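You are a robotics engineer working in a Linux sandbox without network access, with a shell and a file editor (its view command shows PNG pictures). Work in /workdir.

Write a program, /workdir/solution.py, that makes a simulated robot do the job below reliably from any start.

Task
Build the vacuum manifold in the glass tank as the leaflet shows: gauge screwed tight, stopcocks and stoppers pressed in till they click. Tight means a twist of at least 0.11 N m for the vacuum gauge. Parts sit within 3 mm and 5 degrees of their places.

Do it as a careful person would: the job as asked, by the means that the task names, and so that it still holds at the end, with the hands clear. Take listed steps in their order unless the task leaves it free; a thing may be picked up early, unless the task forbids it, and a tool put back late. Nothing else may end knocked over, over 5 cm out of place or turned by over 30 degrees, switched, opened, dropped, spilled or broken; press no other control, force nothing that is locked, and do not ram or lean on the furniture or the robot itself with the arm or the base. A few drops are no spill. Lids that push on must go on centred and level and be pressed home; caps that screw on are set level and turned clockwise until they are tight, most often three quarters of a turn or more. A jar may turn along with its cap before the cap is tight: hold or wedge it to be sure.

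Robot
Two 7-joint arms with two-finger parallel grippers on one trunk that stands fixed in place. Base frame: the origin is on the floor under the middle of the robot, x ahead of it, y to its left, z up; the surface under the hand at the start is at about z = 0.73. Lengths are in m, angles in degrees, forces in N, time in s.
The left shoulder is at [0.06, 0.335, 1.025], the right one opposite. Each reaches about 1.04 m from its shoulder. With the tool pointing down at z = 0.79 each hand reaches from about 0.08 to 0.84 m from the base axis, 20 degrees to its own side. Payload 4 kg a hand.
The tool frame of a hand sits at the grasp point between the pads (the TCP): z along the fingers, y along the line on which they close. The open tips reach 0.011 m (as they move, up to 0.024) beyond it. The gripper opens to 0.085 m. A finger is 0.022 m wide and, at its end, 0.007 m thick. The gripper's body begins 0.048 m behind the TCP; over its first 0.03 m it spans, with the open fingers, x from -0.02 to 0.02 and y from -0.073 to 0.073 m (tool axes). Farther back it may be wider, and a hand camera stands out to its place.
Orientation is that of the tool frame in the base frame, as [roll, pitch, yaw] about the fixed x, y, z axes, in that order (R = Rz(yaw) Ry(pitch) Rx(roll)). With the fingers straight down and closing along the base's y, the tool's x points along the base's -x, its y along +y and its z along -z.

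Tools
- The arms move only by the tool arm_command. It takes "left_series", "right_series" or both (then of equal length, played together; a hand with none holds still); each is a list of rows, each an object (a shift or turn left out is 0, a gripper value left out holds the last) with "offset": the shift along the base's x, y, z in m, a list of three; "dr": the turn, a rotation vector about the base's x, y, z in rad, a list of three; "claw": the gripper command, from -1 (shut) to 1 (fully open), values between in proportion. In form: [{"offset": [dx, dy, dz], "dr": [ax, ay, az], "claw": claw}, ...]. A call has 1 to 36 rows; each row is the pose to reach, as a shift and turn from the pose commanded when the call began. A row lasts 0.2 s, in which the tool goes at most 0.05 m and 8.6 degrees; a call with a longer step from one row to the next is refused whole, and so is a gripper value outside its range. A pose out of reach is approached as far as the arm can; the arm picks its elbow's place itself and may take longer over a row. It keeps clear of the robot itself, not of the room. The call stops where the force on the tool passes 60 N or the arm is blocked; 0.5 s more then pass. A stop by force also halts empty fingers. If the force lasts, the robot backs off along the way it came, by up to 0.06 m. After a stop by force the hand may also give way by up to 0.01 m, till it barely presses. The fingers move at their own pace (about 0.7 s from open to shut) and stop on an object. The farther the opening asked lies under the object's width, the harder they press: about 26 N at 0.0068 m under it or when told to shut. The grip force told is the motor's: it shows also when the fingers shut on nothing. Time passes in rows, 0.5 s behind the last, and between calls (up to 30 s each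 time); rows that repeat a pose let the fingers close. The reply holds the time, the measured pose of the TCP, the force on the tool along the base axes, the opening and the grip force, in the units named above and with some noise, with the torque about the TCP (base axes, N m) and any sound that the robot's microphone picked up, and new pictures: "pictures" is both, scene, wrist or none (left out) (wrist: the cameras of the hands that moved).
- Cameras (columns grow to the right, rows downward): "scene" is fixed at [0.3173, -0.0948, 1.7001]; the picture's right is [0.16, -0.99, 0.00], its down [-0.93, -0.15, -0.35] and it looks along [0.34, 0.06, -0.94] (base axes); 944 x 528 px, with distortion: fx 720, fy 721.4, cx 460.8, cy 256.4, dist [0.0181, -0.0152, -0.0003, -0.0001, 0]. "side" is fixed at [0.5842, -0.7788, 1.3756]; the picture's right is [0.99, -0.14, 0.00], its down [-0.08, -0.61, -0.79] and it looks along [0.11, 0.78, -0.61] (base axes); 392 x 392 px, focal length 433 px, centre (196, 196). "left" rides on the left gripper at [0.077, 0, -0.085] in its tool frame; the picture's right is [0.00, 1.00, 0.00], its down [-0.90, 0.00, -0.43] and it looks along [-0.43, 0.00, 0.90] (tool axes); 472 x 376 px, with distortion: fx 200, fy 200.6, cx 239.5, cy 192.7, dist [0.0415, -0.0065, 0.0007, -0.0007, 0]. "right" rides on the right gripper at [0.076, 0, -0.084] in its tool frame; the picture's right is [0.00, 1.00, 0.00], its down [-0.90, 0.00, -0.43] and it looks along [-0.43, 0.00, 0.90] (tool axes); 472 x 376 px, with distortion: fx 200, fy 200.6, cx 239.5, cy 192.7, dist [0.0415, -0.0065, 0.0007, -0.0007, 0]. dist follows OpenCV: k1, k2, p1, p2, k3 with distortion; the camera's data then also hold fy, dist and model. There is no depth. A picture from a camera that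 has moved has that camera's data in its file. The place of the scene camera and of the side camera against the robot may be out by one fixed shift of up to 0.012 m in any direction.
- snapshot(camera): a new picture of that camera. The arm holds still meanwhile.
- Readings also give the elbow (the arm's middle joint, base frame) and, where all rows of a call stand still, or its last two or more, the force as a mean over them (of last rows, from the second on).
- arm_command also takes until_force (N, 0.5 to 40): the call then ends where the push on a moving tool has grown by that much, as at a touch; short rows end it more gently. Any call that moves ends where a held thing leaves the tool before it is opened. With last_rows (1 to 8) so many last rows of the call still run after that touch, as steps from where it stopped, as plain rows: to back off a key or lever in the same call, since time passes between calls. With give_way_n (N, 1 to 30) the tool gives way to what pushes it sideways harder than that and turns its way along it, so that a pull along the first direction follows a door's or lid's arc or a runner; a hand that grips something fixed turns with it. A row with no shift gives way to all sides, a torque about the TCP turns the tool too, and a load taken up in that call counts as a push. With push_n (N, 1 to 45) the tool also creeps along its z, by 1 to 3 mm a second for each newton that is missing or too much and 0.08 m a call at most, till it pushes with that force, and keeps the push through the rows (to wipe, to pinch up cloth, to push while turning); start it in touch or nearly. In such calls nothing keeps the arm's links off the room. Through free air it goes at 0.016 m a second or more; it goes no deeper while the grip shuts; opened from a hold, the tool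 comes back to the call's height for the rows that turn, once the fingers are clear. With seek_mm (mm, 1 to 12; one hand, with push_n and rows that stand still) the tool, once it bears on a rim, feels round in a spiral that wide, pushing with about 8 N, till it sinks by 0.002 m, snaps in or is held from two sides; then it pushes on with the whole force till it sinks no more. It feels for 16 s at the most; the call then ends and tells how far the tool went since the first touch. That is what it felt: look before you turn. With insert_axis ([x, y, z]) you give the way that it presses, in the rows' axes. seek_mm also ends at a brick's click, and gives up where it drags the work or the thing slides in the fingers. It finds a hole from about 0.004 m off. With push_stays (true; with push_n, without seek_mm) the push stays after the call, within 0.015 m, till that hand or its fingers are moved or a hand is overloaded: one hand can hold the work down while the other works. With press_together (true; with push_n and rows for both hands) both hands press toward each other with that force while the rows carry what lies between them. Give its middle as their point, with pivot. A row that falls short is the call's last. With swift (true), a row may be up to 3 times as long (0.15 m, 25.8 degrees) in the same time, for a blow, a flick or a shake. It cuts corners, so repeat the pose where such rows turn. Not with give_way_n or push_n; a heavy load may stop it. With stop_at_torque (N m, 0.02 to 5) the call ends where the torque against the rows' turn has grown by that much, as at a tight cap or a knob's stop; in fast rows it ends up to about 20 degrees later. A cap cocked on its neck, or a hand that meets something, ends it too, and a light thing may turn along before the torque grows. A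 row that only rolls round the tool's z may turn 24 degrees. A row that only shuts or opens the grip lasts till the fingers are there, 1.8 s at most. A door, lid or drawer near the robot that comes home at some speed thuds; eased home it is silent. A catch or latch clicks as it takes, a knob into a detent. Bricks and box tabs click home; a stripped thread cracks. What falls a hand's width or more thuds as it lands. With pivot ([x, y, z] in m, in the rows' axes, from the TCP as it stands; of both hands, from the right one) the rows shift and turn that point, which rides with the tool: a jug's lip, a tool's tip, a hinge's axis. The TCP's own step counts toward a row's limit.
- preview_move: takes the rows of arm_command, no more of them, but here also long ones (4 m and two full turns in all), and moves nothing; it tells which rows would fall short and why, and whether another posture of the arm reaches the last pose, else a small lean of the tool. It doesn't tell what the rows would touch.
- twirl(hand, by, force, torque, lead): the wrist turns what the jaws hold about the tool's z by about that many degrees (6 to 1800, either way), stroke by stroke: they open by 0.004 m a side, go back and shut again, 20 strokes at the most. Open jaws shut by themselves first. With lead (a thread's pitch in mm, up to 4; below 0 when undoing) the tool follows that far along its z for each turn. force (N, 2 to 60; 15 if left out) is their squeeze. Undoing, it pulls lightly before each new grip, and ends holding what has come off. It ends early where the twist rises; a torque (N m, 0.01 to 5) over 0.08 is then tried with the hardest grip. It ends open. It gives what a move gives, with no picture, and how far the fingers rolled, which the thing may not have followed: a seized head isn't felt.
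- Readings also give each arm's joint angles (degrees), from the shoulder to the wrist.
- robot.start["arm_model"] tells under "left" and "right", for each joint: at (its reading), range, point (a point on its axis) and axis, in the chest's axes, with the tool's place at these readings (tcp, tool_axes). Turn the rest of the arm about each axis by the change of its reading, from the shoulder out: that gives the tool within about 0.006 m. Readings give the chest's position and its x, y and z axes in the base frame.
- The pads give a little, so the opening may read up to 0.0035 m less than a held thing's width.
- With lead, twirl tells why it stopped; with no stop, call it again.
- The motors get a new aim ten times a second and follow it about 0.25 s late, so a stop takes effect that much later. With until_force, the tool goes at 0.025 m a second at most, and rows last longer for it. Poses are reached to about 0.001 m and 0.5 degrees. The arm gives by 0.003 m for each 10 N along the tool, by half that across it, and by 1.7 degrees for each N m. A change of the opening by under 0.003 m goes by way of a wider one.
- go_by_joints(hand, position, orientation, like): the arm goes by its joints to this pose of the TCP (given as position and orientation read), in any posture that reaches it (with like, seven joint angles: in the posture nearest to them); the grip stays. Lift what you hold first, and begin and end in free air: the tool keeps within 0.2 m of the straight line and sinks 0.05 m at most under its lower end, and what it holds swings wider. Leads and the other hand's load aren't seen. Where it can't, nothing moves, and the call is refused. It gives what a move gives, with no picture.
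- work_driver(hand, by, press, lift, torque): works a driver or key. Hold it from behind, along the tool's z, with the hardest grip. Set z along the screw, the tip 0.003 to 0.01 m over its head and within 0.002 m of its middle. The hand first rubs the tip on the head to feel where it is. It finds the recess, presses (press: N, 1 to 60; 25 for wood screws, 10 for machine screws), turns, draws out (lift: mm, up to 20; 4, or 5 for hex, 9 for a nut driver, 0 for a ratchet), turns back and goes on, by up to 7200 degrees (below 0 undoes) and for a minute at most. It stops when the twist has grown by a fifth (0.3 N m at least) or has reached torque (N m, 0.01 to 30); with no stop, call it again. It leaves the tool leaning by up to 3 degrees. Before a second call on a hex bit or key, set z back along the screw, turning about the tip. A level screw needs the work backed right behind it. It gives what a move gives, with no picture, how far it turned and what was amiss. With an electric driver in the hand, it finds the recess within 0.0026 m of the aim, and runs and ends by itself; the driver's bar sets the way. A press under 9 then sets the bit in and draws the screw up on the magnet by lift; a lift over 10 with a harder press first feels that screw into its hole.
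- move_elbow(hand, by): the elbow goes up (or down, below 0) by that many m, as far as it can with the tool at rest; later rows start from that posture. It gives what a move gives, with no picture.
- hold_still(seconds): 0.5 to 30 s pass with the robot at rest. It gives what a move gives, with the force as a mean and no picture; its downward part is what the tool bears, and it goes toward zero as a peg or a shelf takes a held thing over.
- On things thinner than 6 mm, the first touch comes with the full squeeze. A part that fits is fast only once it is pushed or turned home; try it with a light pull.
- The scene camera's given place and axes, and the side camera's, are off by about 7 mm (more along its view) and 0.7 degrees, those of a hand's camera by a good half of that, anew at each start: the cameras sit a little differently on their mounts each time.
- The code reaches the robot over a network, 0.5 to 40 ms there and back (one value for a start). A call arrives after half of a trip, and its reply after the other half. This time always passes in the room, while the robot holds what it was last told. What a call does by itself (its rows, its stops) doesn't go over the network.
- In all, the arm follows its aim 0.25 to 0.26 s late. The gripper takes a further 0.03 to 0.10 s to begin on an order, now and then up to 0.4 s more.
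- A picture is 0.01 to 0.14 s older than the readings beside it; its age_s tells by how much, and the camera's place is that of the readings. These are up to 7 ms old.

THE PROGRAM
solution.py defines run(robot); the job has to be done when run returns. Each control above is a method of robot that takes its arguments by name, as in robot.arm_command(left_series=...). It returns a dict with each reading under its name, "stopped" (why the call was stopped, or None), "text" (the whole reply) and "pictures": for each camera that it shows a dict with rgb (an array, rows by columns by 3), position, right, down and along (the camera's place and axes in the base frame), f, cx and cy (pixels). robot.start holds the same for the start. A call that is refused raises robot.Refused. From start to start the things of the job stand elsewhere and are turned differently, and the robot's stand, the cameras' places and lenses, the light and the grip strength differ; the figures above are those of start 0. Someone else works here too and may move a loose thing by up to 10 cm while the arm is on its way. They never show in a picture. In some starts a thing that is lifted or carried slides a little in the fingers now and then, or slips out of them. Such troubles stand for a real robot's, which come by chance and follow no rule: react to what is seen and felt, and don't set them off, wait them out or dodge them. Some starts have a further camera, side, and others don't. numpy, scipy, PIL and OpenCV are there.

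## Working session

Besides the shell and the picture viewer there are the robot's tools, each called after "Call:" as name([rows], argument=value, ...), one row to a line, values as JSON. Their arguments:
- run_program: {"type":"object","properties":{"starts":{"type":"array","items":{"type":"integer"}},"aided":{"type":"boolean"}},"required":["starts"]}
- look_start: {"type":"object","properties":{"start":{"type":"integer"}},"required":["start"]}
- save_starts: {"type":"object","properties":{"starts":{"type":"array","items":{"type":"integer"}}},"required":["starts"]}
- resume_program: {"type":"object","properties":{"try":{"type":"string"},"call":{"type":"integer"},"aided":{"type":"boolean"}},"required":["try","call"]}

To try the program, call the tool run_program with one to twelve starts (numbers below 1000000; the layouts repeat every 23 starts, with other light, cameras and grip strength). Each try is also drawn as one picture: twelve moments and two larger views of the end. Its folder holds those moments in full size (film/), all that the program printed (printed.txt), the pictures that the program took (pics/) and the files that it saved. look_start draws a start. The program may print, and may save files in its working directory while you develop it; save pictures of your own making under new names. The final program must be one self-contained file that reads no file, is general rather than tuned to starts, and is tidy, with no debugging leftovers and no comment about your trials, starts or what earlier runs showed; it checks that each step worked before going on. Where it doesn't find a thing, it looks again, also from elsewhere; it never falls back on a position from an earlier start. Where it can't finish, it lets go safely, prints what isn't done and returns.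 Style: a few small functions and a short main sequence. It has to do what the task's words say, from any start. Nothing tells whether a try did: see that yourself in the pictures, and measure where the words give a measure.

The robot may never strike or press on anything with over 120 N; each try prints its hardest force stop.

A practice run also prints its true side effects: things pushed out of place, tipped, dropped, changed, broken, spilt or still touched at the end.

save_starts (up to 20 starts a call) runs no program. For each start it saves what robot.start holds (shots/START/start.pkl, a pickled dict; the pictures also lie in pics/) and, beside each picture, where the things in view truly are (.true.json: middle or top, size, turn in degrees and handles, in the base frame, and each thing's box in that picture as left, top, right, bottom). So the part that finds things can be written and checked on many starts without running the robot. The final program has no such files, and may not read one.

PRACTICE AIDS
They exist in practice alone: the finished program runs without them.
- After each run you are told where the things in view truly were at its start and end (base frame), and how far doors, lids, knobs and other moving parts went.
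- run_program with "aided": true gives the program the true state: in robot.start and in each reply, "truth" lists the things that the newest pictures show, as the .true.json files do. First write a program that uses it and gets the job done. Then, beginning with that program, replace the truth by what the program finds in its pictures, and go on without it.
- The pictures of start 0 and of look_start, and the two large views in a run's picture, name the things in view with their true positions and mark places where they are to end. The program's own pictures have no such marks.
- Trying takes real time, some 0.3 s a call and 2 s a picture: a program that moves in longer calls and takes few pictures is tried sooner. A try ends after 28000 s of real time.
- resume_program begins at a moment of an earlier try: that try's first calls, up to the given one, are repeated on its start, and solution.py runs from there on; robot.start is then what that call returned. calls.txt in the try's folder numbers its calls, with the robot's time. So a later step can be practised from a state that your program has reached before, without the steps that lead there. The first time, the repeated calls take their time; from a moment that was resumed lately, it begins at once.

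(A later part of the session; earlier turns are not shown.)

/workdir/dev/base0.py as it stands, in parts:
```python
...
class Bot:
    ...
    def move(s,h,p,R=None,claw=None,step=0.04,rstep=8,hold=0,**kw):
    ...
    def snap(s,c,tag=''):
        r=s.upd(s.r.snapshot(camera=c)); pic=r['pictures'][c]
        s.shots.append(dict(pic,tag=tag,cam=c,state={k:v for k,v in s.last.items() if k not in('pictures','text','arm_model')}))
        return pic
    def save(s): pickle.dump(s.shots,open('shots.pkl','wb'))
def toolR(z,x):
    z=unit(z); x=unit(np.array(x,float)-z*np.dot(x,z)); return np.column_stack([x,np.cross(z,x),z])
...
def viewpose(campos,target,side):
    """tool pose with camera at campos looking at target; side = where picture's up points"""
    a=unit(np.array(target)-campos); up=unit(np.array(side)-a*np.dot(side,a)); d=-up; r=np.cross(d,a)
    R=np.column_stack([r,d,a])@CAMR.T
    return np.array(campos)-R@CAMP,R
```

Call:
run_program(starts=[6], aided=true)

```text
start 6: the program ran to its end; ended at 27 s after 27 calls; force stops 0; side effects: none; picture: runs/003_start6/film.png
truly, at the start (base frame, m): manifold tank middle [0.655, 0.027, 0.778], turned -90.0 degrees; collecting rack middle [0.513, 0.238, 0.77], turned 176.0 degrees; tank gasket middle [0.482, 0.08, 0.735], turned -108.0 degrees; manifold cover middle [0.473, -0.267, 0.739], turned 104.0 degrees; collecting tube middle [0.654, 0.312, 0.771], turned -92.0 degrees; orange cartridge middle [0.766, 0.202, 0.765], turned -5.0 degrees; collecting tube middle [0.653, 0.276, 0.771], turned -92.0 degrees; green cartridge middle [0.549, 0.333, 0.765], turned -126.0 degrees; collecting tube middle [0.652, 0.24, 0.771], turned -92.0 degrees; purple cartridge middle [0.761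, 0.126, 0.765], turned -153.0 degrees; collecting tube middle [0.65, 0.204, 0.771], turned -92.0 degrees; yellow cartridge middle [0.754, -0.038, 0.765], turned -92.0 degrees; vacuum gauge middle [0.75, -0.138, 0.75], turned 75.0 degrees; stopcock middle [0.572, -0.059, 0.746], turned -8.0 degrees; cartridge stopper middle [0.487, -0.132, 0.739], turned 58.0 degrees; stopcock middle [0.647, -0.285, 0.746], turned -26.0 degrees
truly, at the end (base frame, m): manifold tank middle [0.655, 0.027, 0.778], turned -90.0 degrees; collecting rack middle [0.513, 0.238, 0.77], turned 176.0 degrees; tank gasket middle [0.482, 0.08, 0.735], turned -108.0 degrees; manifold cover middle [0.473, -0.267, 0.739], turned 104.0 degrees; collecting tube middle [0.654, 0.312, 0.771], turned -92.0 degrees; orange cartridge middle [0.766, 0.202, 0.765], turned -5.0 degrees; collecting tube middle [0.653, 0.276, 0.771], turned -92.0 degrees; green cartridge middle [0.549, 0.333, 0.765], turned -126.0 degrees; collecting tube middle [0.652, 0.24, 0.771], turned -92.0 degrees; purple cartridge middle [0.761, 0.126, 0.765], turned -153.0 degrees; collecting tube middle [0.65, 0.204, 0.771], turned -92.0 degrees; yellow cartridge middle [0.754, -0.038, 0.765], turned -92.0 degrees; vacuum gauge middle [0.75, -0.138, 0.75], turned 75.0 degrees; stopcock middle [0.572, -0.059, 0.746], turned -8.0 degrees; cartridge stopper middle [0.487, -0.132, 0.739], turned 58.0 degrees; stopcock middle [0.647, -0.285, 0.746], turned -26.0 degrees
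ht_position: [0.4487, -0.025, 1.0292]
right_orientation: [178.7, 52.4, -92.7]
right_ft_force: [0.5, 0.0, 0.6]
right_wrist_torque: [-0.01, 0.0, 0.03]
right_grip_width: 0.0852
right_grasp_force: 0.1
right_joint angles: [-10.5, 101.7, -149.5, 108.5, 87.2, 97.6, 175.3]
right_elbow: [0.4627, -0.4198, 0.942]
left joints allow a turn about the tool's z of: [0.0, -360.0]
chest position: [0.0001, -0.0002, 1.0246]
chest axes: [[1.0, 0.0, 0.0], [0.0, 1.0, 0.0], [0.0, 0.0, 1.0]]
time_s: 11.4
left_position: [0.449, 0.2194, 1.0]
left_orientation: [-179.9, 0.1, 100.4]
left_ft_force: [-0.2, -0.1, -0.7]
left_mean force: [0.01, -0.25, -0.07]
left_wrist_torque: [0.0, -0.02, 0.03]
left_grip_width: 0.0
left_grasp_force: 26.6
left_joint angles: [-22.3, 72.1, -121.2, 95.4, 66.5, 117.4, 175.6]
left_elbow: [0.4226, 0.4934, 1.1581]
right_position: [0.4487, -0.025, 1.0291]
right_orientation: [178.6, 52.4, -92.7]
right_ft_force: [-0.7, 0.2, -0.8]
right_mean force: [0.11, -0.03, 0.01]
right_wrist_torque: [0.02, 0.0, -0.04]
right_grip_width: 0.0852
right_grasp_force: 0.1
right_joint angles: [-10.5, 101.7, -149.5, 108.5, 87.2, 97.6, 175.3]
right_elbow: [0.4627, -0.4198, 0.942]
left joints allow a turn about the tool's z of: [0.0, -360.0]
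chest position: [0.0001, -0.0002, 1.0246]
chest axes: [[1.0, 0.0, 0.0], [0.0, 1.0, 0.0], [0.0, 0.0, 1.0]]
time_s: 13.6
left_position: [0.4489, 0.2194, 0.9999]
left_orientation: [179.6, 0.2, 100.4]
left_ft_force: [0.5, -0.1, 0.7]
left_mean force: [-0.07, 0.17, -0.19]
left_wrist_torque: [0.04, 0.01, 0.01]
left_grip_width: 0.0259
left_grasp_force: 0.0
left_joint angles: [-22.4, 72.0, -121.3, 95.9, 66.7, 117.1, 175.4]
left_elbow: [0.4248, 0.4941, 1.1589]
right_position: [0.4487, -0.025, 1.0291]
right_orientation: [178.6, 52.4, -92.7]
right_ft_force: [-0.1, 0.3, 0.3]
right_mean force: [0.05, 0.07, -0.04]
right_wrist_torque: [-0.03, -0.02, 0.01]
right_grip_width: 0.0852
right_grasp_force: 0.0
right_joint angles: [-10.5, 101.7, -149.5, 108.5, 87.2, 97.6, 175.3]
right_elbow: [0.4627, -0.4198, 0.942]
left joints allow a turn about the tool's z of: [0.0, -360.0]
chest position: [0.0001, -0.0002, 1.0246]
chest axes: [[1.0, 0.0, 0.0], [0.0, 1.0, 0.0], [0.0, 0.0, 1.0]]
!! left stopped None err 0.005000999900020006
[-11.7, 66.5, -74.7, 80.3, 99.3, 66.2, 106.4]
[3.6, 69.2, -72.5, 67.0, 99.5, 70.3, 105.5]
!! left stopped None err 0.006836665854054872
[19.1, 73.0, -70.8, 47.4, 98.8, 73.0, 110.8]
!! left stopped None err 0.004082891132518653
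real 36.933189153671265 26.9
```

```bash
cd /workdir; ls runs/003_start6 runs/003_start6/*/; head -c 5000 runs/003_start6/printed.txt; head -20 runs/003_start6/calls.txt | cut -c1-200
cat > dev/mosaic.py <<'E'
import sys,cv2,numpy as np,glob
def mosaic(files,out,cols=3,scale=1.5,label=True):
    ims=[cv2.imread(f) if isinstance(f,str) else f for f in files]
    h=max(i.shape[0] for i in ims); w=max(i.shape[1] for i in ims); o=[]
    for f,i in zip(files,ims):
        c=np.zeros((h,w,3),np.uint8); c[:i.shape[0],:i.shape[1]]=i
        c=cv2.resize(c,None,fx=scale,fy=scale,interpolation=cv2.INTER_CUBIC)
        if label and isinstance(f,str): cv2.putText(c,f.split('/')[-1][:-4],(4,14),0,0.5,(0,0,255),1)
        o.append(c)
    while len(o)%cols: o.append(o[0]*0)
    cv2.imwrite(out,np.vstack([np.hstack(o[i:i+cols]) for i in range(0,len(o),cols)]))
if __name__=='__main__':
    mosaic(sys.argv[3:],'/workdir/pics/a.png',int(sys.argv[1]),float(sys.argv[2]))
E
python3 dev/mosaic.py 4 1 $(ls runs/003_start6/pics/*.png | grep -v scene | grep -v 000_)
```

```text
runs/003_start6:
calls.txt
film
film.png
pics
printed.txt
shots.pkl
solution.py

runs/003_start6/film/:
00_0s.png
01_6s.png
02_6s.png
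03_6s.png
04_6s.png
05_11s.png
06_11s.png
07_17s.png
08_17s.png
09_23s.png
10_23s.png
11_27s.png

runs/003_start6/pics/:
000_left.json
000_left.png
000_right.json
000_right.png
000_scene.json
000_scene.png
000_side.json
000_side.png
008_right.json
008_right.png
009_side.json
009_side.png
010_scene.json
010_scene.png
012_right.json
012_right.png
013_left.json
013_left.png
016_right.json
016_right.png
017_left.json
017_left.png
019_right.json
019_right.png
020_left.json
020_left.png
026_left.json
026_left.png
028_left.json
028_left.png
030_left.json
030_left.png
time_s: 1.1
left_position: [0.4194, 0.2471, 1.0012]
left_orientation: [179.9, 0.1, -179.9]
left_ft_force: [-0.8, -0.1, -1.6]
left_wrist_torque: [0.02, -0.03, 0.01]
left_grip_width: 0.0855
left_grasp_force: 0.2
left_joint angles: [-35.1, 22.9, -65.7, 101.3, 22.3, 70.2, 143.2]
left_elbow: [0.1847, 0.4294, 1.4159]
right_position: [0.4268, -0.1713, 1.0915]
right_orientation: [180.0, 0.0, 180.0]
right_ft_force: [-0.9, -0.6, 0.9]
right_wrist_torque: [-0.01, 0.0, 0.0]
right_grip_width: 0.0852
right_grasp_force: 0.0
right_joint angles: [-10.1, 16.9, -45.6, 83.4, 12.1, 84.7, 144.7]
right_elbow: [0.174, -0.359, 1.4269]
left joints allow a turn about the tool's z of: [80.0, -340.0]
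chest position: [0.0001, -0.0002, 1.0246]
chest axes: [[1.0, 0.0, 0.0], [0.0, 1.0, 0.0], [0.0, 0.0, 1.0]]
dict_keys(['stopped', 'text', 'time_s', 'left_position', 'left_orientation', 'left_ft_force', 'left_wrist_torque', 'left_grip_width', 'left_grasp_force', 'left_joint angles', 'left_elbow', 'right_position', 'right_orientation', 'right_ft_force', 'right_wrist_torque', 'right_grip_width', 'right_grasp_force', 'right_joint angles', 'right_elbow', "left joints allow a turn about the tool's z of", 'chest position', 'chest axes', 'truth', 'pictures'])
{'stopped': None, 'text': 'left hand would fall short: row 1 (row 1: joint 4 at its end (1 is at the shoulder); short by 0.185 m and 0.0 degrees; no clear posture reaches the last pose from here)', 'left hand would fall short': 'row 1 (row 1: joint 4 at its end (1 is at the shoulder); short by 0.185 m and 0.0 degrees; no clear posture reaches the last pose from here)', 'truth': [{'name': 'manifold tank', 'centre': [0.655, 0.027, 0.778], 'size': [0.22, 0.096, 0.096], 'yaw': -90.0, 'tilt': 0, 'foot_top_z': [0.73, 0.826]}, {'name': 'collecting rack', 'centre': [0.513, 0.238, 0.77], 'size': [0.173, 0.043, 0.081], 'yaw': 176.0, 'tilt': 0, 'foot_top_z': [0.73, 0.811]}, {'name': 'tank gasket', 'centre': [0.482, 0.08, 0.735], 'size': [0.19, 0.06, 0.011], 'yaw': -108.0, 'tilt': 0, 'foot_top_z': [0.73, 0.741]}, {'name': 'manifold cover', 'centre': [0.473, -0.267, 0.739], 'size': [0.19, 0.06, 0.018], 'yaw': 104.0, 'tilt': 0, 'foot_top_z': [0.73, 0.748]}, {'name': 'collecting tube', 'centre': [0.654, 0.312, 0.771], 'size': [0.016, 0.016, 0.075], 'yaw': -92.0, 'tilt': 0, 'foot_top_z': [0.734, 0.809]}, {'name': 'orange cartridge', 'centre': [0.766, 0.202, 0.765], 'size': [0.02, 0.02, 0.07], 'yaw': -5.0, 'tilt': 0, 'foot_top_z': [0.73, 0.8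]}, {'name': 'collecting tube', 'centre': [0.653, 0.276, 0.771], 'size': [0.016, 0.016, 0.075], 'yaw': -92.0, 'tilt': 0, 'foot_top_z': [0.734, 0.809]}, {'name': 'green cartridge', 'centre': [0.549, 0.333, 0.765], 'size': [0.02, 0.02, 0.07], 'yaw': -126.0, 'tilt': 0, 'foot_top_z': [0.73, 0.8]}, {'name': 'collecting tube', 'centre': [0.652, 0.24, 0.771], 'size': [0.016, 0.016, 0.075], 'yaw': -92.0, 'tilt': 0, 'foot_top_z': [0.734, 0.809]}, {'name': 'purple cartridge', 'centre': [0.761, 0.126, 0.765], 'size': [0.02, 0.02, 0.07], 'yaw': -153.0, 'tilt': 0, 'foot_top_z': [0.73, 0.8]}, {'name': 'collecting tube', 'centre': [0.65, 0.204, 0.771], 'size': [0.016, 0.016, 0.075], 'yaw': -92.0, 'tilt': 0, 'foot_top_z': [0.734, 0.809]}, {'name': 'yellow cartridge', 'centre': [0.754, -0.038, 0.765], 'size': [0.02, 0.02, 0.07], 'yaw': -92.0, 'tilt': 0, 'foot_top_z': [0.73, 0.8]}, {'name': 'vacuum gauge', 'centre': [0.75, -0.138, 0.75], 'size': [0.038, 0.038, 0.04], 'yaw': 75.0, 'tilt': 0, 'foot_top_z': [0.73, 0.77]}, {'name': 'stopcock', 'centre': [0.572, -0.059, 0.746], 'size': [0.015, 0.02, 0.033], 'yaw': -8.0, 'tilt': 0, 'foot_top_z': [0.73, 0.763]}, {'name': 'cartridge stopper', 'centre': [0.487, -0.132, 0.739], 'size': [0.018, 0.018, 0.019], 'yaw': 58.0, 'tilt': 0, 'foot_top_z': [0.73, 0.749]}, {'name': 'stopcock', 'centre': [0.647, -0.285, 0.746], 'size': [0.015, 0.02, 0.033], 'yaw': -26.0, 'tilt': 0, 'foot_top_z': [0.73, 0.763]}], 'pictures': {}}
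every row is in reach
left hand would fall short: row 1 (row 1: joint 6, 7 at its end (1 is at the shoulder); short by 0.002 m and 89.0 degrees; another posture of the arm reaches the last pose)
!! right stopped None err 0.005036864103785234
time_s: 6.0
left_position: [0.4192, 0.2476, 1.0014]
left_orientation: [-180.0, 0.1, -179.9]
left_ft_force: [1.3, -0.6, -1.0]
left_wrist_torque: [0.0, -0.01, 0.0]
left_grip_width: 0.0855
left_grasp_force: 0.1
left_joint angles: [-35.3, 22.9, -65.8, 101.3, 22.2, 70.2, 143.4]
left_elbow: [0.1823, 0.4294, 1.4139]
right_position: [0.4492, -0.0248, 1.0287]
right_orientation: [178.4, 52.7, -92.9]
right_ft_force: [-0.4, 0.0, 0.8]
right_wrist_torque: [-0.01, -0.02, -0.01]
right_grip_width: 0.0852
right_grasp_force: 0.1
right_joint angles: [-10.4, 102.0, -149.7, 108.5, 87.3, 97.6, 175.4]
right_elbow: [0.4625, -0.4221, 0.9373]
right hand out of reach, approached as far as the arm can: row 13 (row 13: joint 7 at its end (1 is at the shoulder); short by 0.004 m and 2.0 degrees)
right joints allow a turn about the tool1 1.1 s arm_command
2 2.3 s arm_command
3 2.3 s preview_move
4 2.3 s preview_move
5 2.4 s preview_move
6 6.0 s arm_command
7 6.0 s snapshot
8 6.0 s snapshot
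9 6.1 s snapshot
10 8.9 s arm_command
11 8.9 s snapshot
12 8.9 s snapshot
13 11.4 s arm_command
14 11.4 s snapshot
15 11.5 s snapshot
16 13.6 s arm_command
17 13.7 s snapshot
18 13.7 s snapshot
19 16.8 s arm_command
20 20.1 s arm_command
```

View /workdir/pics/a.png

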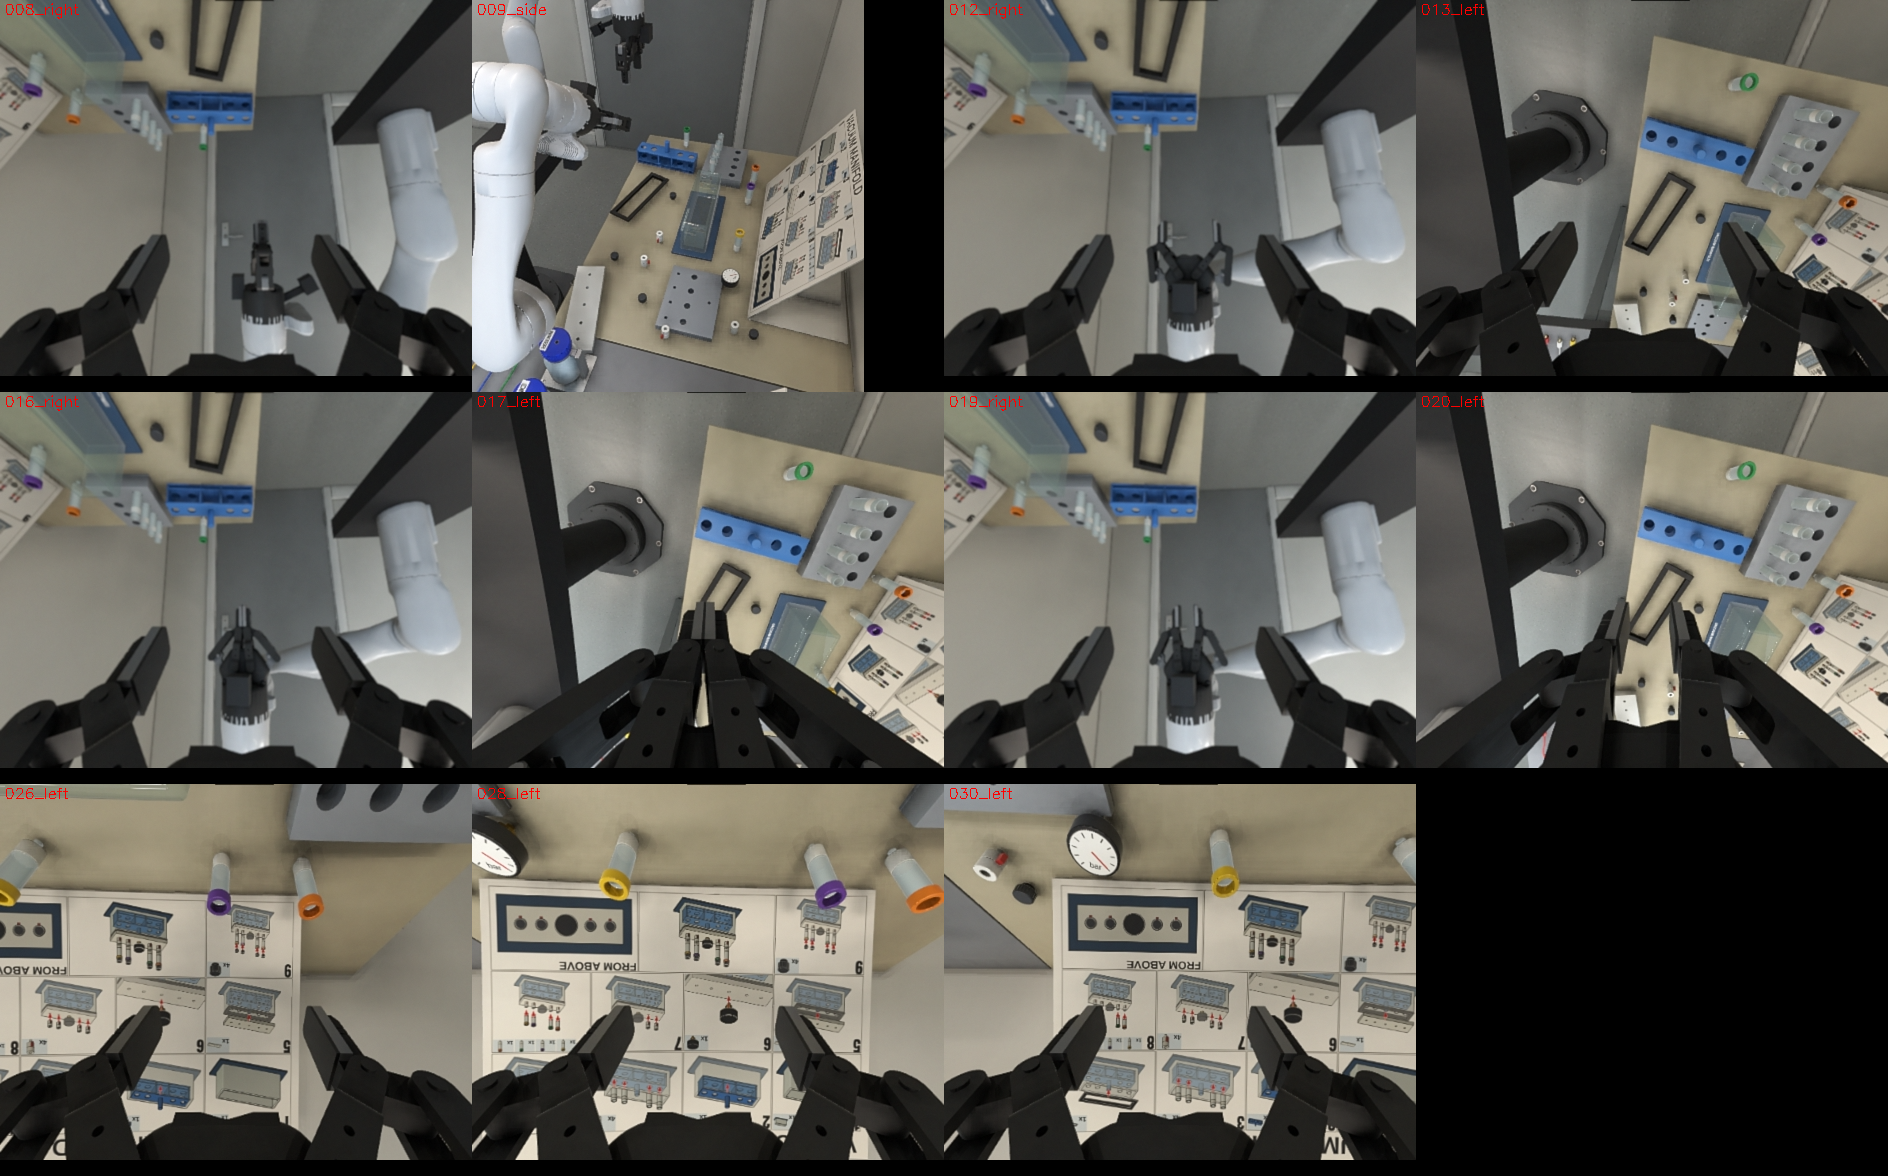

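```bash
cd /workdir/dev; cat > e2.py <<'E'
DOWN=toolR([0,0,-1],[-1,0,0])
def run(robot):
    b=Bot(robot)
    def grab(h,p,R,op=-0.2):
        b.move(h,[p[0],p[1],0.9],R,claw=op,hold=2); b.move(h,p,hold=2,step=0.02); b.snap(h,'pre')
        b.move(h,p,claw=-1,hold=4); print('width',b.last[h+'_grip_width'],b.last[h+'_grasp_force'],b.last[h+'_position']); b.move(h,[p[0],p[1],0.92],hold=1); b.snap(h,'held')
    def show(h,o,dz,dist=0.10):
        s=1 if h=='left' else -1
        P=np.array([0.47,0.06*s,1.0])
        b.move(h,P,DOWN,hold=1)
        for d,el in ((dist,0),):
            T=P+[0,0,dz]; C=T+np.array([0,-s*d,0])
            p,R=viewpose(C,T+[0,0,-0.012],[0,0,1])
            b.move(o,p+[0,-s*0.1,-0.02],R); b.move(o,p,R,hold=2); b.snap(o,'show'); b.move(o,p+[0,-s*0.12,-0.02],R)
    def drop(h,p,R):
        b.move(h,[p[0],p[1],0.92],R); b.move(h,p,step=0.02,hold=2); b.move(h,p,claw=-0.2,hold=4); b.snap(h,'released'); b.move(h,[p[0],p[1],1.0])
    # hand outline
    RX=toolR([0,0,-1],[0,-1,0])
    b.move('left',[0.42,0.17,0.98],DOWN)
    b.move('right',[0.42,-0.25,1.0],toolR([0,0,-1],[0,1,0]))
    p,R=viewpose(np.array([0.42,-0.04,1.12]),[0.42,0.17,1.04],[0,0,1])
    p,R=viewpose(np.array([0.42,-0.04,1.12]),[0.42,0.17,1.04],[0,0,1])
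    b.move('right',p+[0,-0.05,0],R);b.move('right',p,R,hold=2); print(b.last['right_joint angles']); b.snap('right','hand')
    b.move('left',[0.42,0.17,0.98],RX,hold=2); b.snap('right','hand')
    b.move('left',[0.42,0.17,0.98],RX,claw=-0.6,hold=4); b.snap('right','hand')
    b.move('right',p+[0,-0.2,0],R)
    # low views of standing parts by the left hand
    b.move('left',[0.50,0.1,0.98],DOWN,claw=1)
    def low(T,az,d,el,tag):
        T=np.array(T); a=np.radians(az); e=np.radians(el)
        C=T-d*np.array([np.cos(a)*np.cos(e),np.sin(a)*np.cos(e),-np.sin(e)])
        e2=e-np.radians(18)
        p,R=viewpose(C,C+[np.cos(a)*np.cos(e2),np.sin(a)*np.cos(e2),-np.sin(e2)],[0,0,-1])
        print(tag,p.round(3),C.round(3))
        b.move('left',p+[0,0,0.1],R); b.move('left',p,R,hold=2); b.snap('left',tag); b.move('left',p+[0,0,0.1],R)
    low([0.487,-0.132,0.74],-20,0.075,40,'stopper')
    low([0.572,-0.059,0.745],-60,0.075,40,'cock')
    low([0.549,0.333,0.77],-10,0.09,45,'cart')
    low([0.513,0.238,0.77],-70,0.14,45,'rack')
    low([0.482,0.08,0.735],-10,0.09,45,'gasket')
    low([0.655,0.027,0.81],0,0.11,40,'tank')
    low([0.652,0.24,0.79],-10,0.09,45,'tubes')
    b.move('left',[0.45,0.2,1.0],DOWN)
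    b.save()
E
cat base0.py e2.py > ../solution.py
```

```text
(no output)
```

Call:
run_program(starts=[6])

```text
start 6: the program ran to its end; ended at 58 s after 40 calls; force stops 0; side effects: none; picture: runs/004_start6/film.png
truly, at the start (base frame, m): manifold tank middle [0.655, 0.027, 0.778], turned -90.0 degrees; collecting rack middle [0.513, 0.238, 0.77], turned 176.0 degrees; tank gasket middle [0.482, 0.08, 0.735], turned -108.0 degrees; manifold cover middle [0.473, -0.267, 0.739], turned 104.0 degrees; collecting tube middle [0.654, 0.312, 0.771], turned -92.0 degrees; orange cartridge middle [0.766, 0.202, 0.765], turned -5.0 degrees; collecting tube middle [0.653, 0.276, 0.771], turned -92.0 degrees; green cartridge middle [0.549, 0.333, 0.765], turned -126.0 degrees; collecting tube middle [0.652, 0.24, 0.771], turned -92.0 degrees; purple cartridge middle [0.761, 0.126, 0.765], turned -153.0 degrees; collecting tube middle [0.65, 0.204, 0.771], turned -92.0 degrees; yellow cartridge middle [0.754, -0.038, 0.765], turned -92.0 degrees; vacuum gauge middle [0.75, -0.138, 0.75], turned 75.0 degrees; stopcock middle [0.572, -0.059, 0.746], turned -8.0 degrees; cartridge stopper middle [0.487, -0.132, 0.739], turned 58.0 degrees; stopcock middle [0.647, -0.285, 0.746], turned -26.0 degrees
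truly, at the end (base frame, m): manifold tank middle [0.654, 0.028, 0.778], turned -91.0 degrees; collecting rack middle [0.513, 0.289, 0.77], turned 177.0 degrees; tank gasket middle [0.482, 0.08, 0.735], turned -108.0 degrees; manifold cover middle [0.473, -0.267, 0.739], turned 104.0 degrees; collecting tube middle [0.654, 0.312, 0.771], turned -92.0 degrees; orange cartridge middle [0.766, 0.202, 0.765], turned -5.0 degrees; collecting tube middle [0.653, 0.276, 0.771], turned -92.0 degrees; green cartridge middle [0.549, 0.333, 0.765], turned -126.0 degrees; collecting tube middle [0.652, 0.24, 0.771], turned -92.0 degrees; purple cartridge middle [0.761, 0.126, 0.765], turned -153.0 degrees; collecting tube middle [0.65, 0.204, 0.771], turned -92.0 degrees; yellow cartridge middle [0.754, -0.038, 0.765], turned -92.0 degrees; vacuum gauge middle [0.75, -0.138, 0.75], turned 75.0 degrees; stopcock middle [0.572, -0.059, 0.746], turned -8.0 degrees; cartridge stopper middle [0.487, -0.132, 0.739], turned 58.0 degrees; stopcock middle [0.647, -0.285, 0.746], turned -26.0 degrees
[-23.4, 59.1, -52.8, 121.3, -92.7, 50.4, 172.3]
!! right stopped None err 0.004712739234083601
stopper [ 0.54  -0.151  0.778] [ 0.433 -0.112  0.788]
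cock [ 0.6   -0.108  0.783] [ 0.543 -0.009  0.793]
!! left stopped None err 0.028088881197772208
!! left stopped None err 0.031080537439705087
cart [0.597 0.324 0.813] [0.486 0.344 0.834]
!! left stopped None err 0.006227583654283816
!! left stopped None err 0.004881043413517359
rack [0.518 0.225 0.848] [0.479 0.331 0.869]
gasket [0.53  0.071 0.778] [0.419 0.091 0.799]
!! left stopped None err 0.00561869015831734
tank [0.685 0.027 0.87 ] [0.571 0.027 0.881]
tubes [0.7   0.231 0.833] [0.589 0.251 0.854]
!! left stopped None err 0.005950630218724783
```

```bash
cd /workdir; python3 dev/mosaic.py 3 1.4 $(ls runs/004_start6/pics/*.png | grep -v scene | grep -v 000_)
```

```text
(no output)
```

View /workdir/pics/a.png

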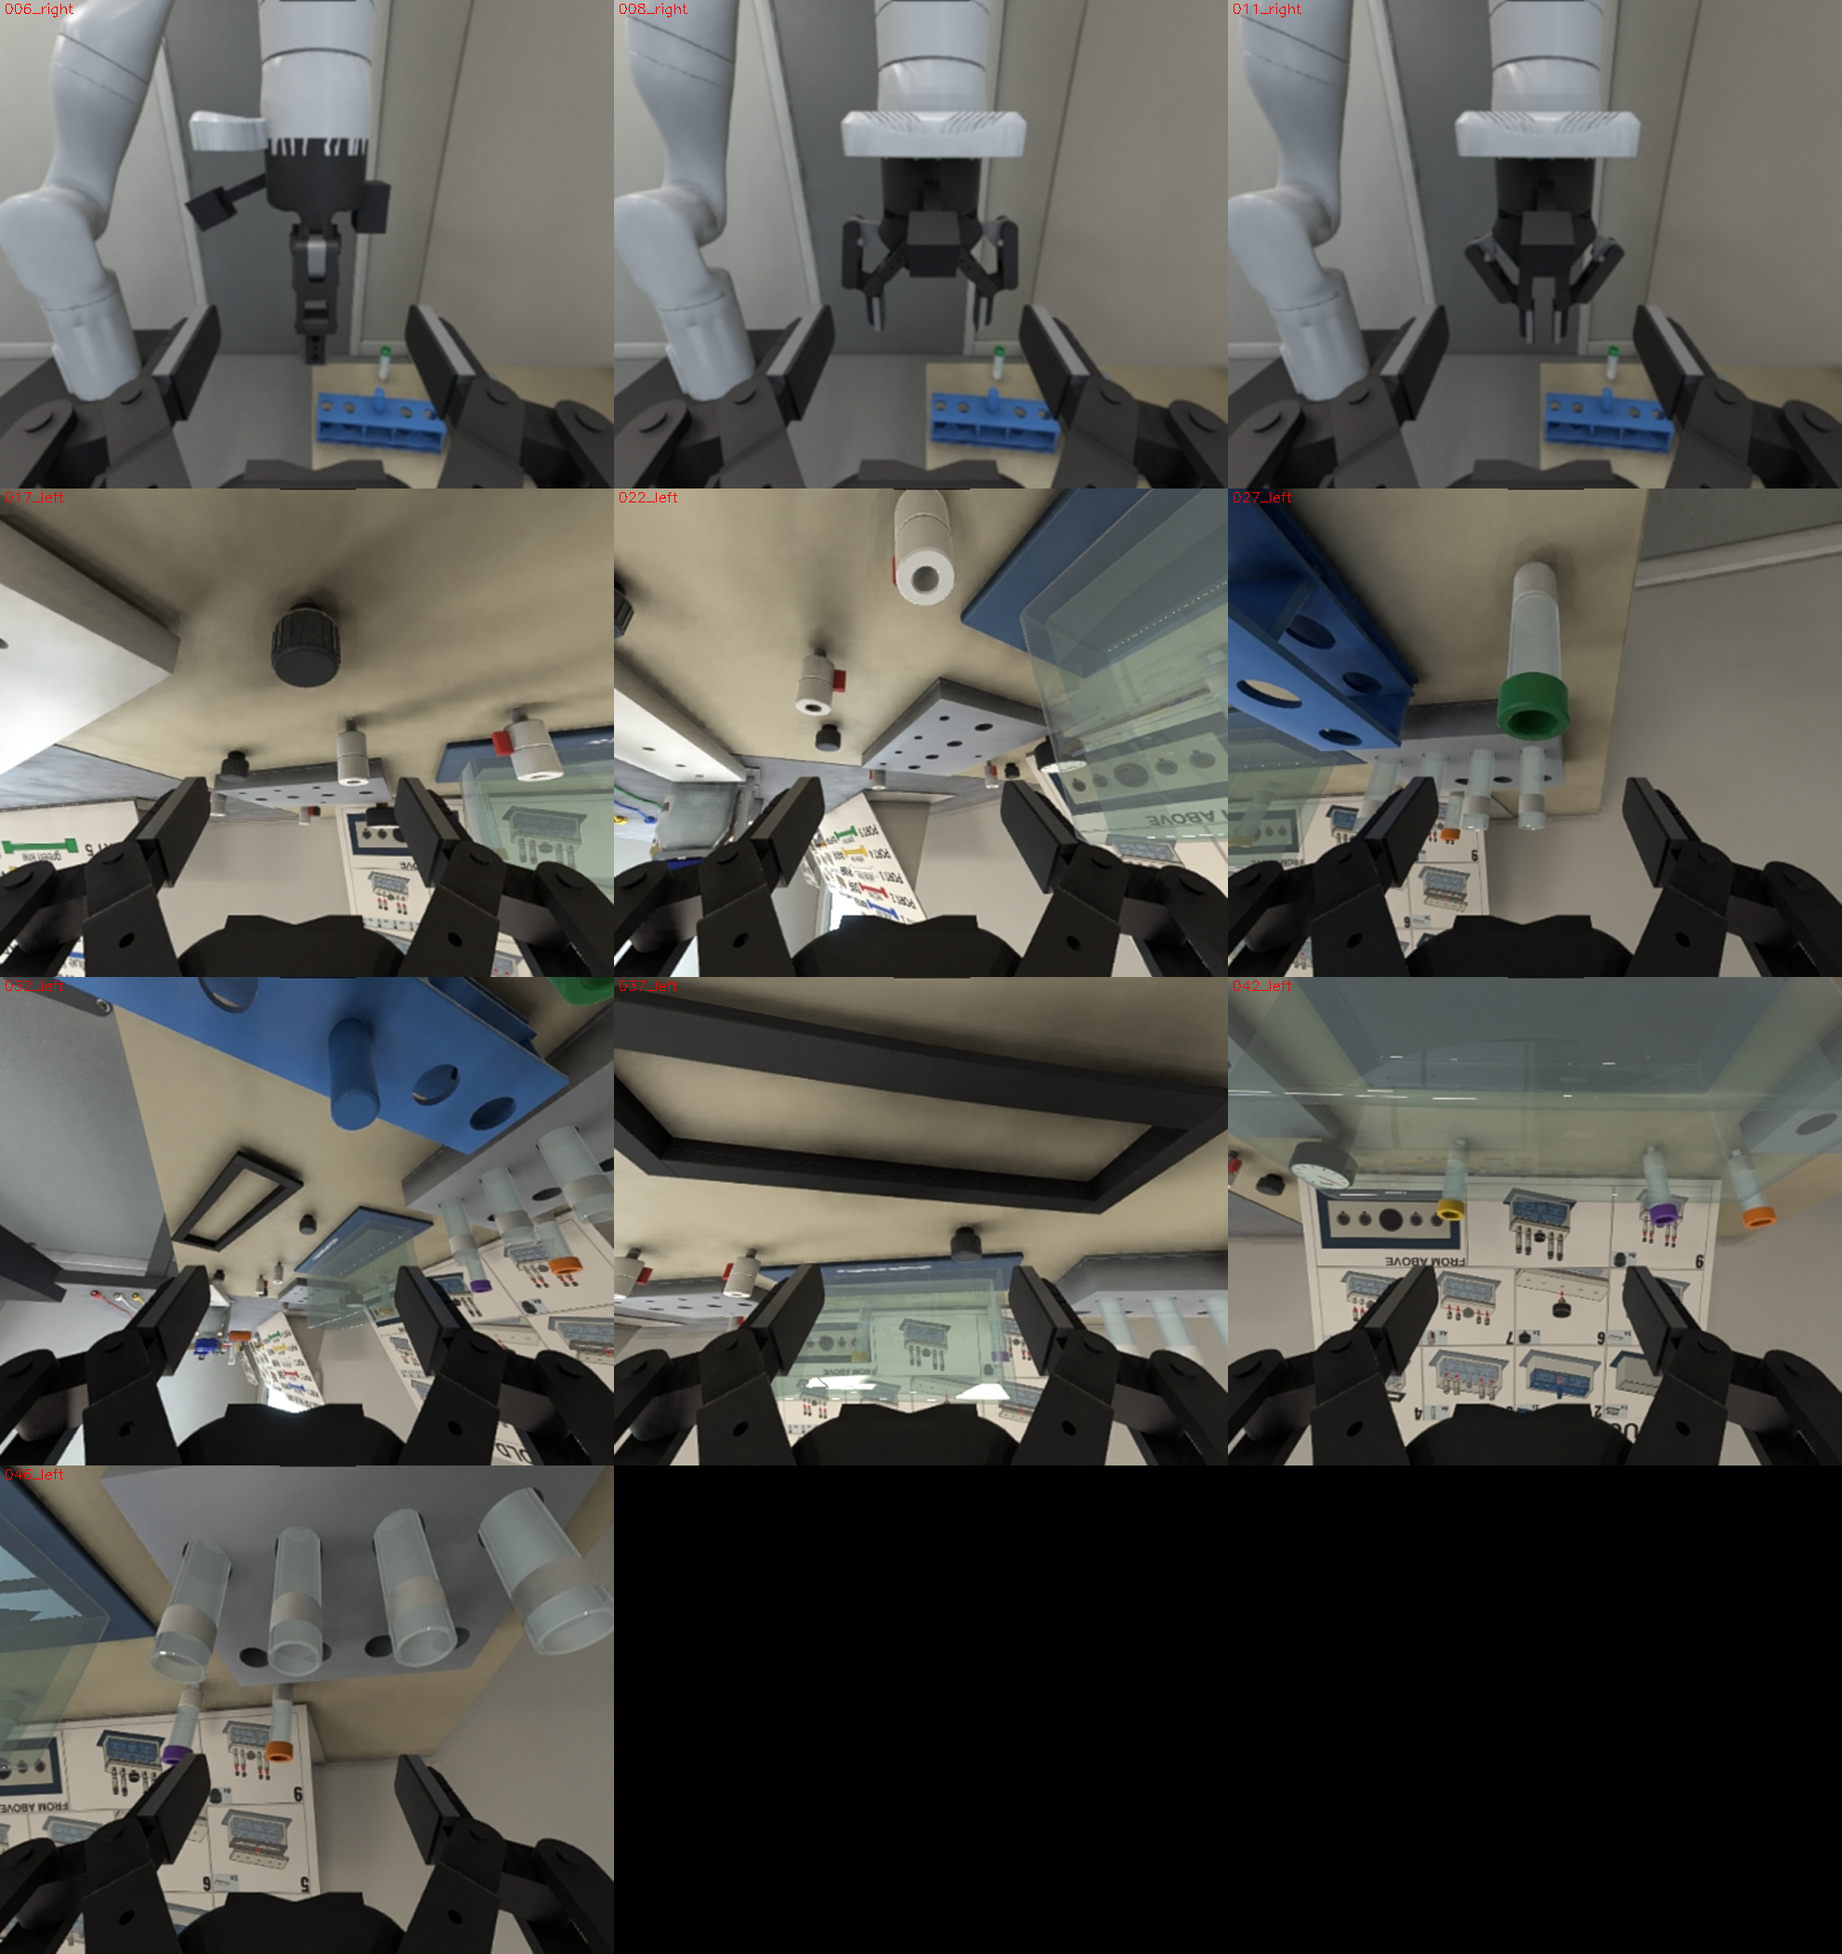

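```bash
cd /workdir/dev; cat > base1.py <<'E'
import numpy as np, cv2, time, pickle
from scipy.spatial.transform import Rotation as Rot
def unit(v): v=np.asarray(v,float); return v/np.linalg.norm(v)
def rot(v): return Rot.from_rotvec(v).as_matrix()
UP=np.array([0,0,1.]); DOWN=np.diag([-1.,1,-1])
def orient(spin,lean=(0,0)):
    """lean: degrees toward base x,y that the fingers point"""
    return rot(np.radians([lean[1],-lean[0],0]))@rot(UP*np.radians(spin))@DOWN
def split(R,lo):
    z=R[:,2]; h=np.hypot(z[0],z[1]); lean=z[:2]/max(h,1e-9)*np.degrees(np.arctan2(h,-z[2]))
    M=orient(0,lean).T@R
    return (np.degrees(-np.arctan2(M[1,0],M[0,0]))-lo)%360+lo,lean
LO={'left':-50,'right':-40}
class Bot:
    def __init__(s,robot):
        s.r=robot; s.last=dict(robot.start); s.shots=[]; s.log=[]
    def pose(s,h):
        return np.array(s.last[h+'_position']),Rot.from_euler('xyz',s.last[h+'_orientation'],degrees=True).as_matrix()
    def upd(s,r):
        s.last.update(r); s.log.append({k:v for k,v in r.items() if k not in('pictures','truth')}); return r
    def move(s,h,p,R=None,claw=None,step=0.04,rstep=8,hold=0,quiet=True,**kw):
        p0,R0=s.pose(h); p=np.asarray(p,float); R=R0 if R is None else R
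        (s0,l0),(s1,l1)=split(R0,LO[h]),split(R,LO[h])
        n=max(1,int(np.ceil(max(np.linalg.norm(p-p0)/step,(abs(s1-s0)+np.linalg.norm(l1-l0))/rstep))))
        if n+hold>36:
            s.move(h,(p0+p)/2,orient((s0+s1)/2,(l0+l1)/2),claw,step,rstep); return s.move(h,p,R,claw,step,rstep,hold,**kw)
        rows=[]
        for i in range(1,n+1+hold):
            t=min(1,i/n)
            rows.append({'offset':list((p-p0)*t),'dr':list(Rot.from_matrix(orient(s0+(s1-s0)*t,l0+(l1-l0)*t)@R0.T).as_rotvec())})
        if claw is not None: rows[0]['claw']=claw
        r=s.upd(s.r.arm_command(**{h+'_series':rows},**kw))
        pm,Rm=s.pose(h); e=(pm-p)*1000; er=np.degrees(Rot.from_matrix(Rm@R.T).as_rotvec())
        ex=[l for l in r['text'].split('\n') if not any(l.startswith(k) for k in('left_','right_','time_s','chest','left joints','right joints'))]
        s.log[-1].update(h=h,target=p,R=R)
        if not quiet or ex or r['stopped']: print(h,'n',n,'e',e.round(1),er.round(1),'q',r[h+'_joint angles'],'el',r[h+'_elbow'][2],'F',r[h+'_ft_force'],r['stopped'] or '',*ex)
        return r
    def snap(s,c,tag=''):
        r=s.upd(s.r.snapshot(camera=c)); pic=r['pictures'][c]
        s.shots.append(dict(pic,tag=tag,cam=c,state={k:v for k,v in s.last.items() if k not in('pictures','text','arm_model')}))
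        return pic
    def save(s): pickle.dump((s.shots,s.log),open('shots.pkl','wb'))
CAMP=np.array([0.077,0,-0.085]); CAMR=np.array([[0,1,0],[-0.9026,0,-0.4306],[-0.4306,0,0.9026]]).T
E
cat > e3.py <<'E'
def run(robot):
    b=Bot(robot); t0=time.time()
    T=np.array([t for t in robot.start['truth'] if t['name']=='manifold tank'][0]['centre'])
    park={'left':[0.25,0.5,1.05],'right':[0.25,-0.5,1.05]}
    for h in park: b.move(h,park[h],orient(0),quiet=False)
    b.snap('scene','clear')
    if 'side' in robot.start['pictures']: b.snap('side','clear')
    for h,s in(('left',1),('right',-1)):
        for spin,lean,off in ((0,(0,0),(-0.10,0.16,0.93)),(0,(20,0),(-0.06,0.02,0.93)),(90,(25,-15),(-0.08,0.08,0.94)),(180,(45,0),(-0.10,0.15,0.93)),(180,(15,0),(-0.08,0.05,0.92)),(270,(25,15),(-0.08,0.10,0.94))):
            p=[T[0]+off[0],T[1]*0.7+s*off[1],off[2]]
            b.move(h,p,orient(spin,lean),hold=1,quiet=False)
            if spin==180:
                b.move(h,p,orient(spin,lean),hold=1,quiet=False)
            b.snap(h,'survey')
        b.move(h,park[h],orient(90),quiet=False)
    b.snap('scene','clear')
    b.save(); print('real',time.time()-t0)
E
cat base1.py e3.py > ../solution.py
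```

```text
(no output)
```

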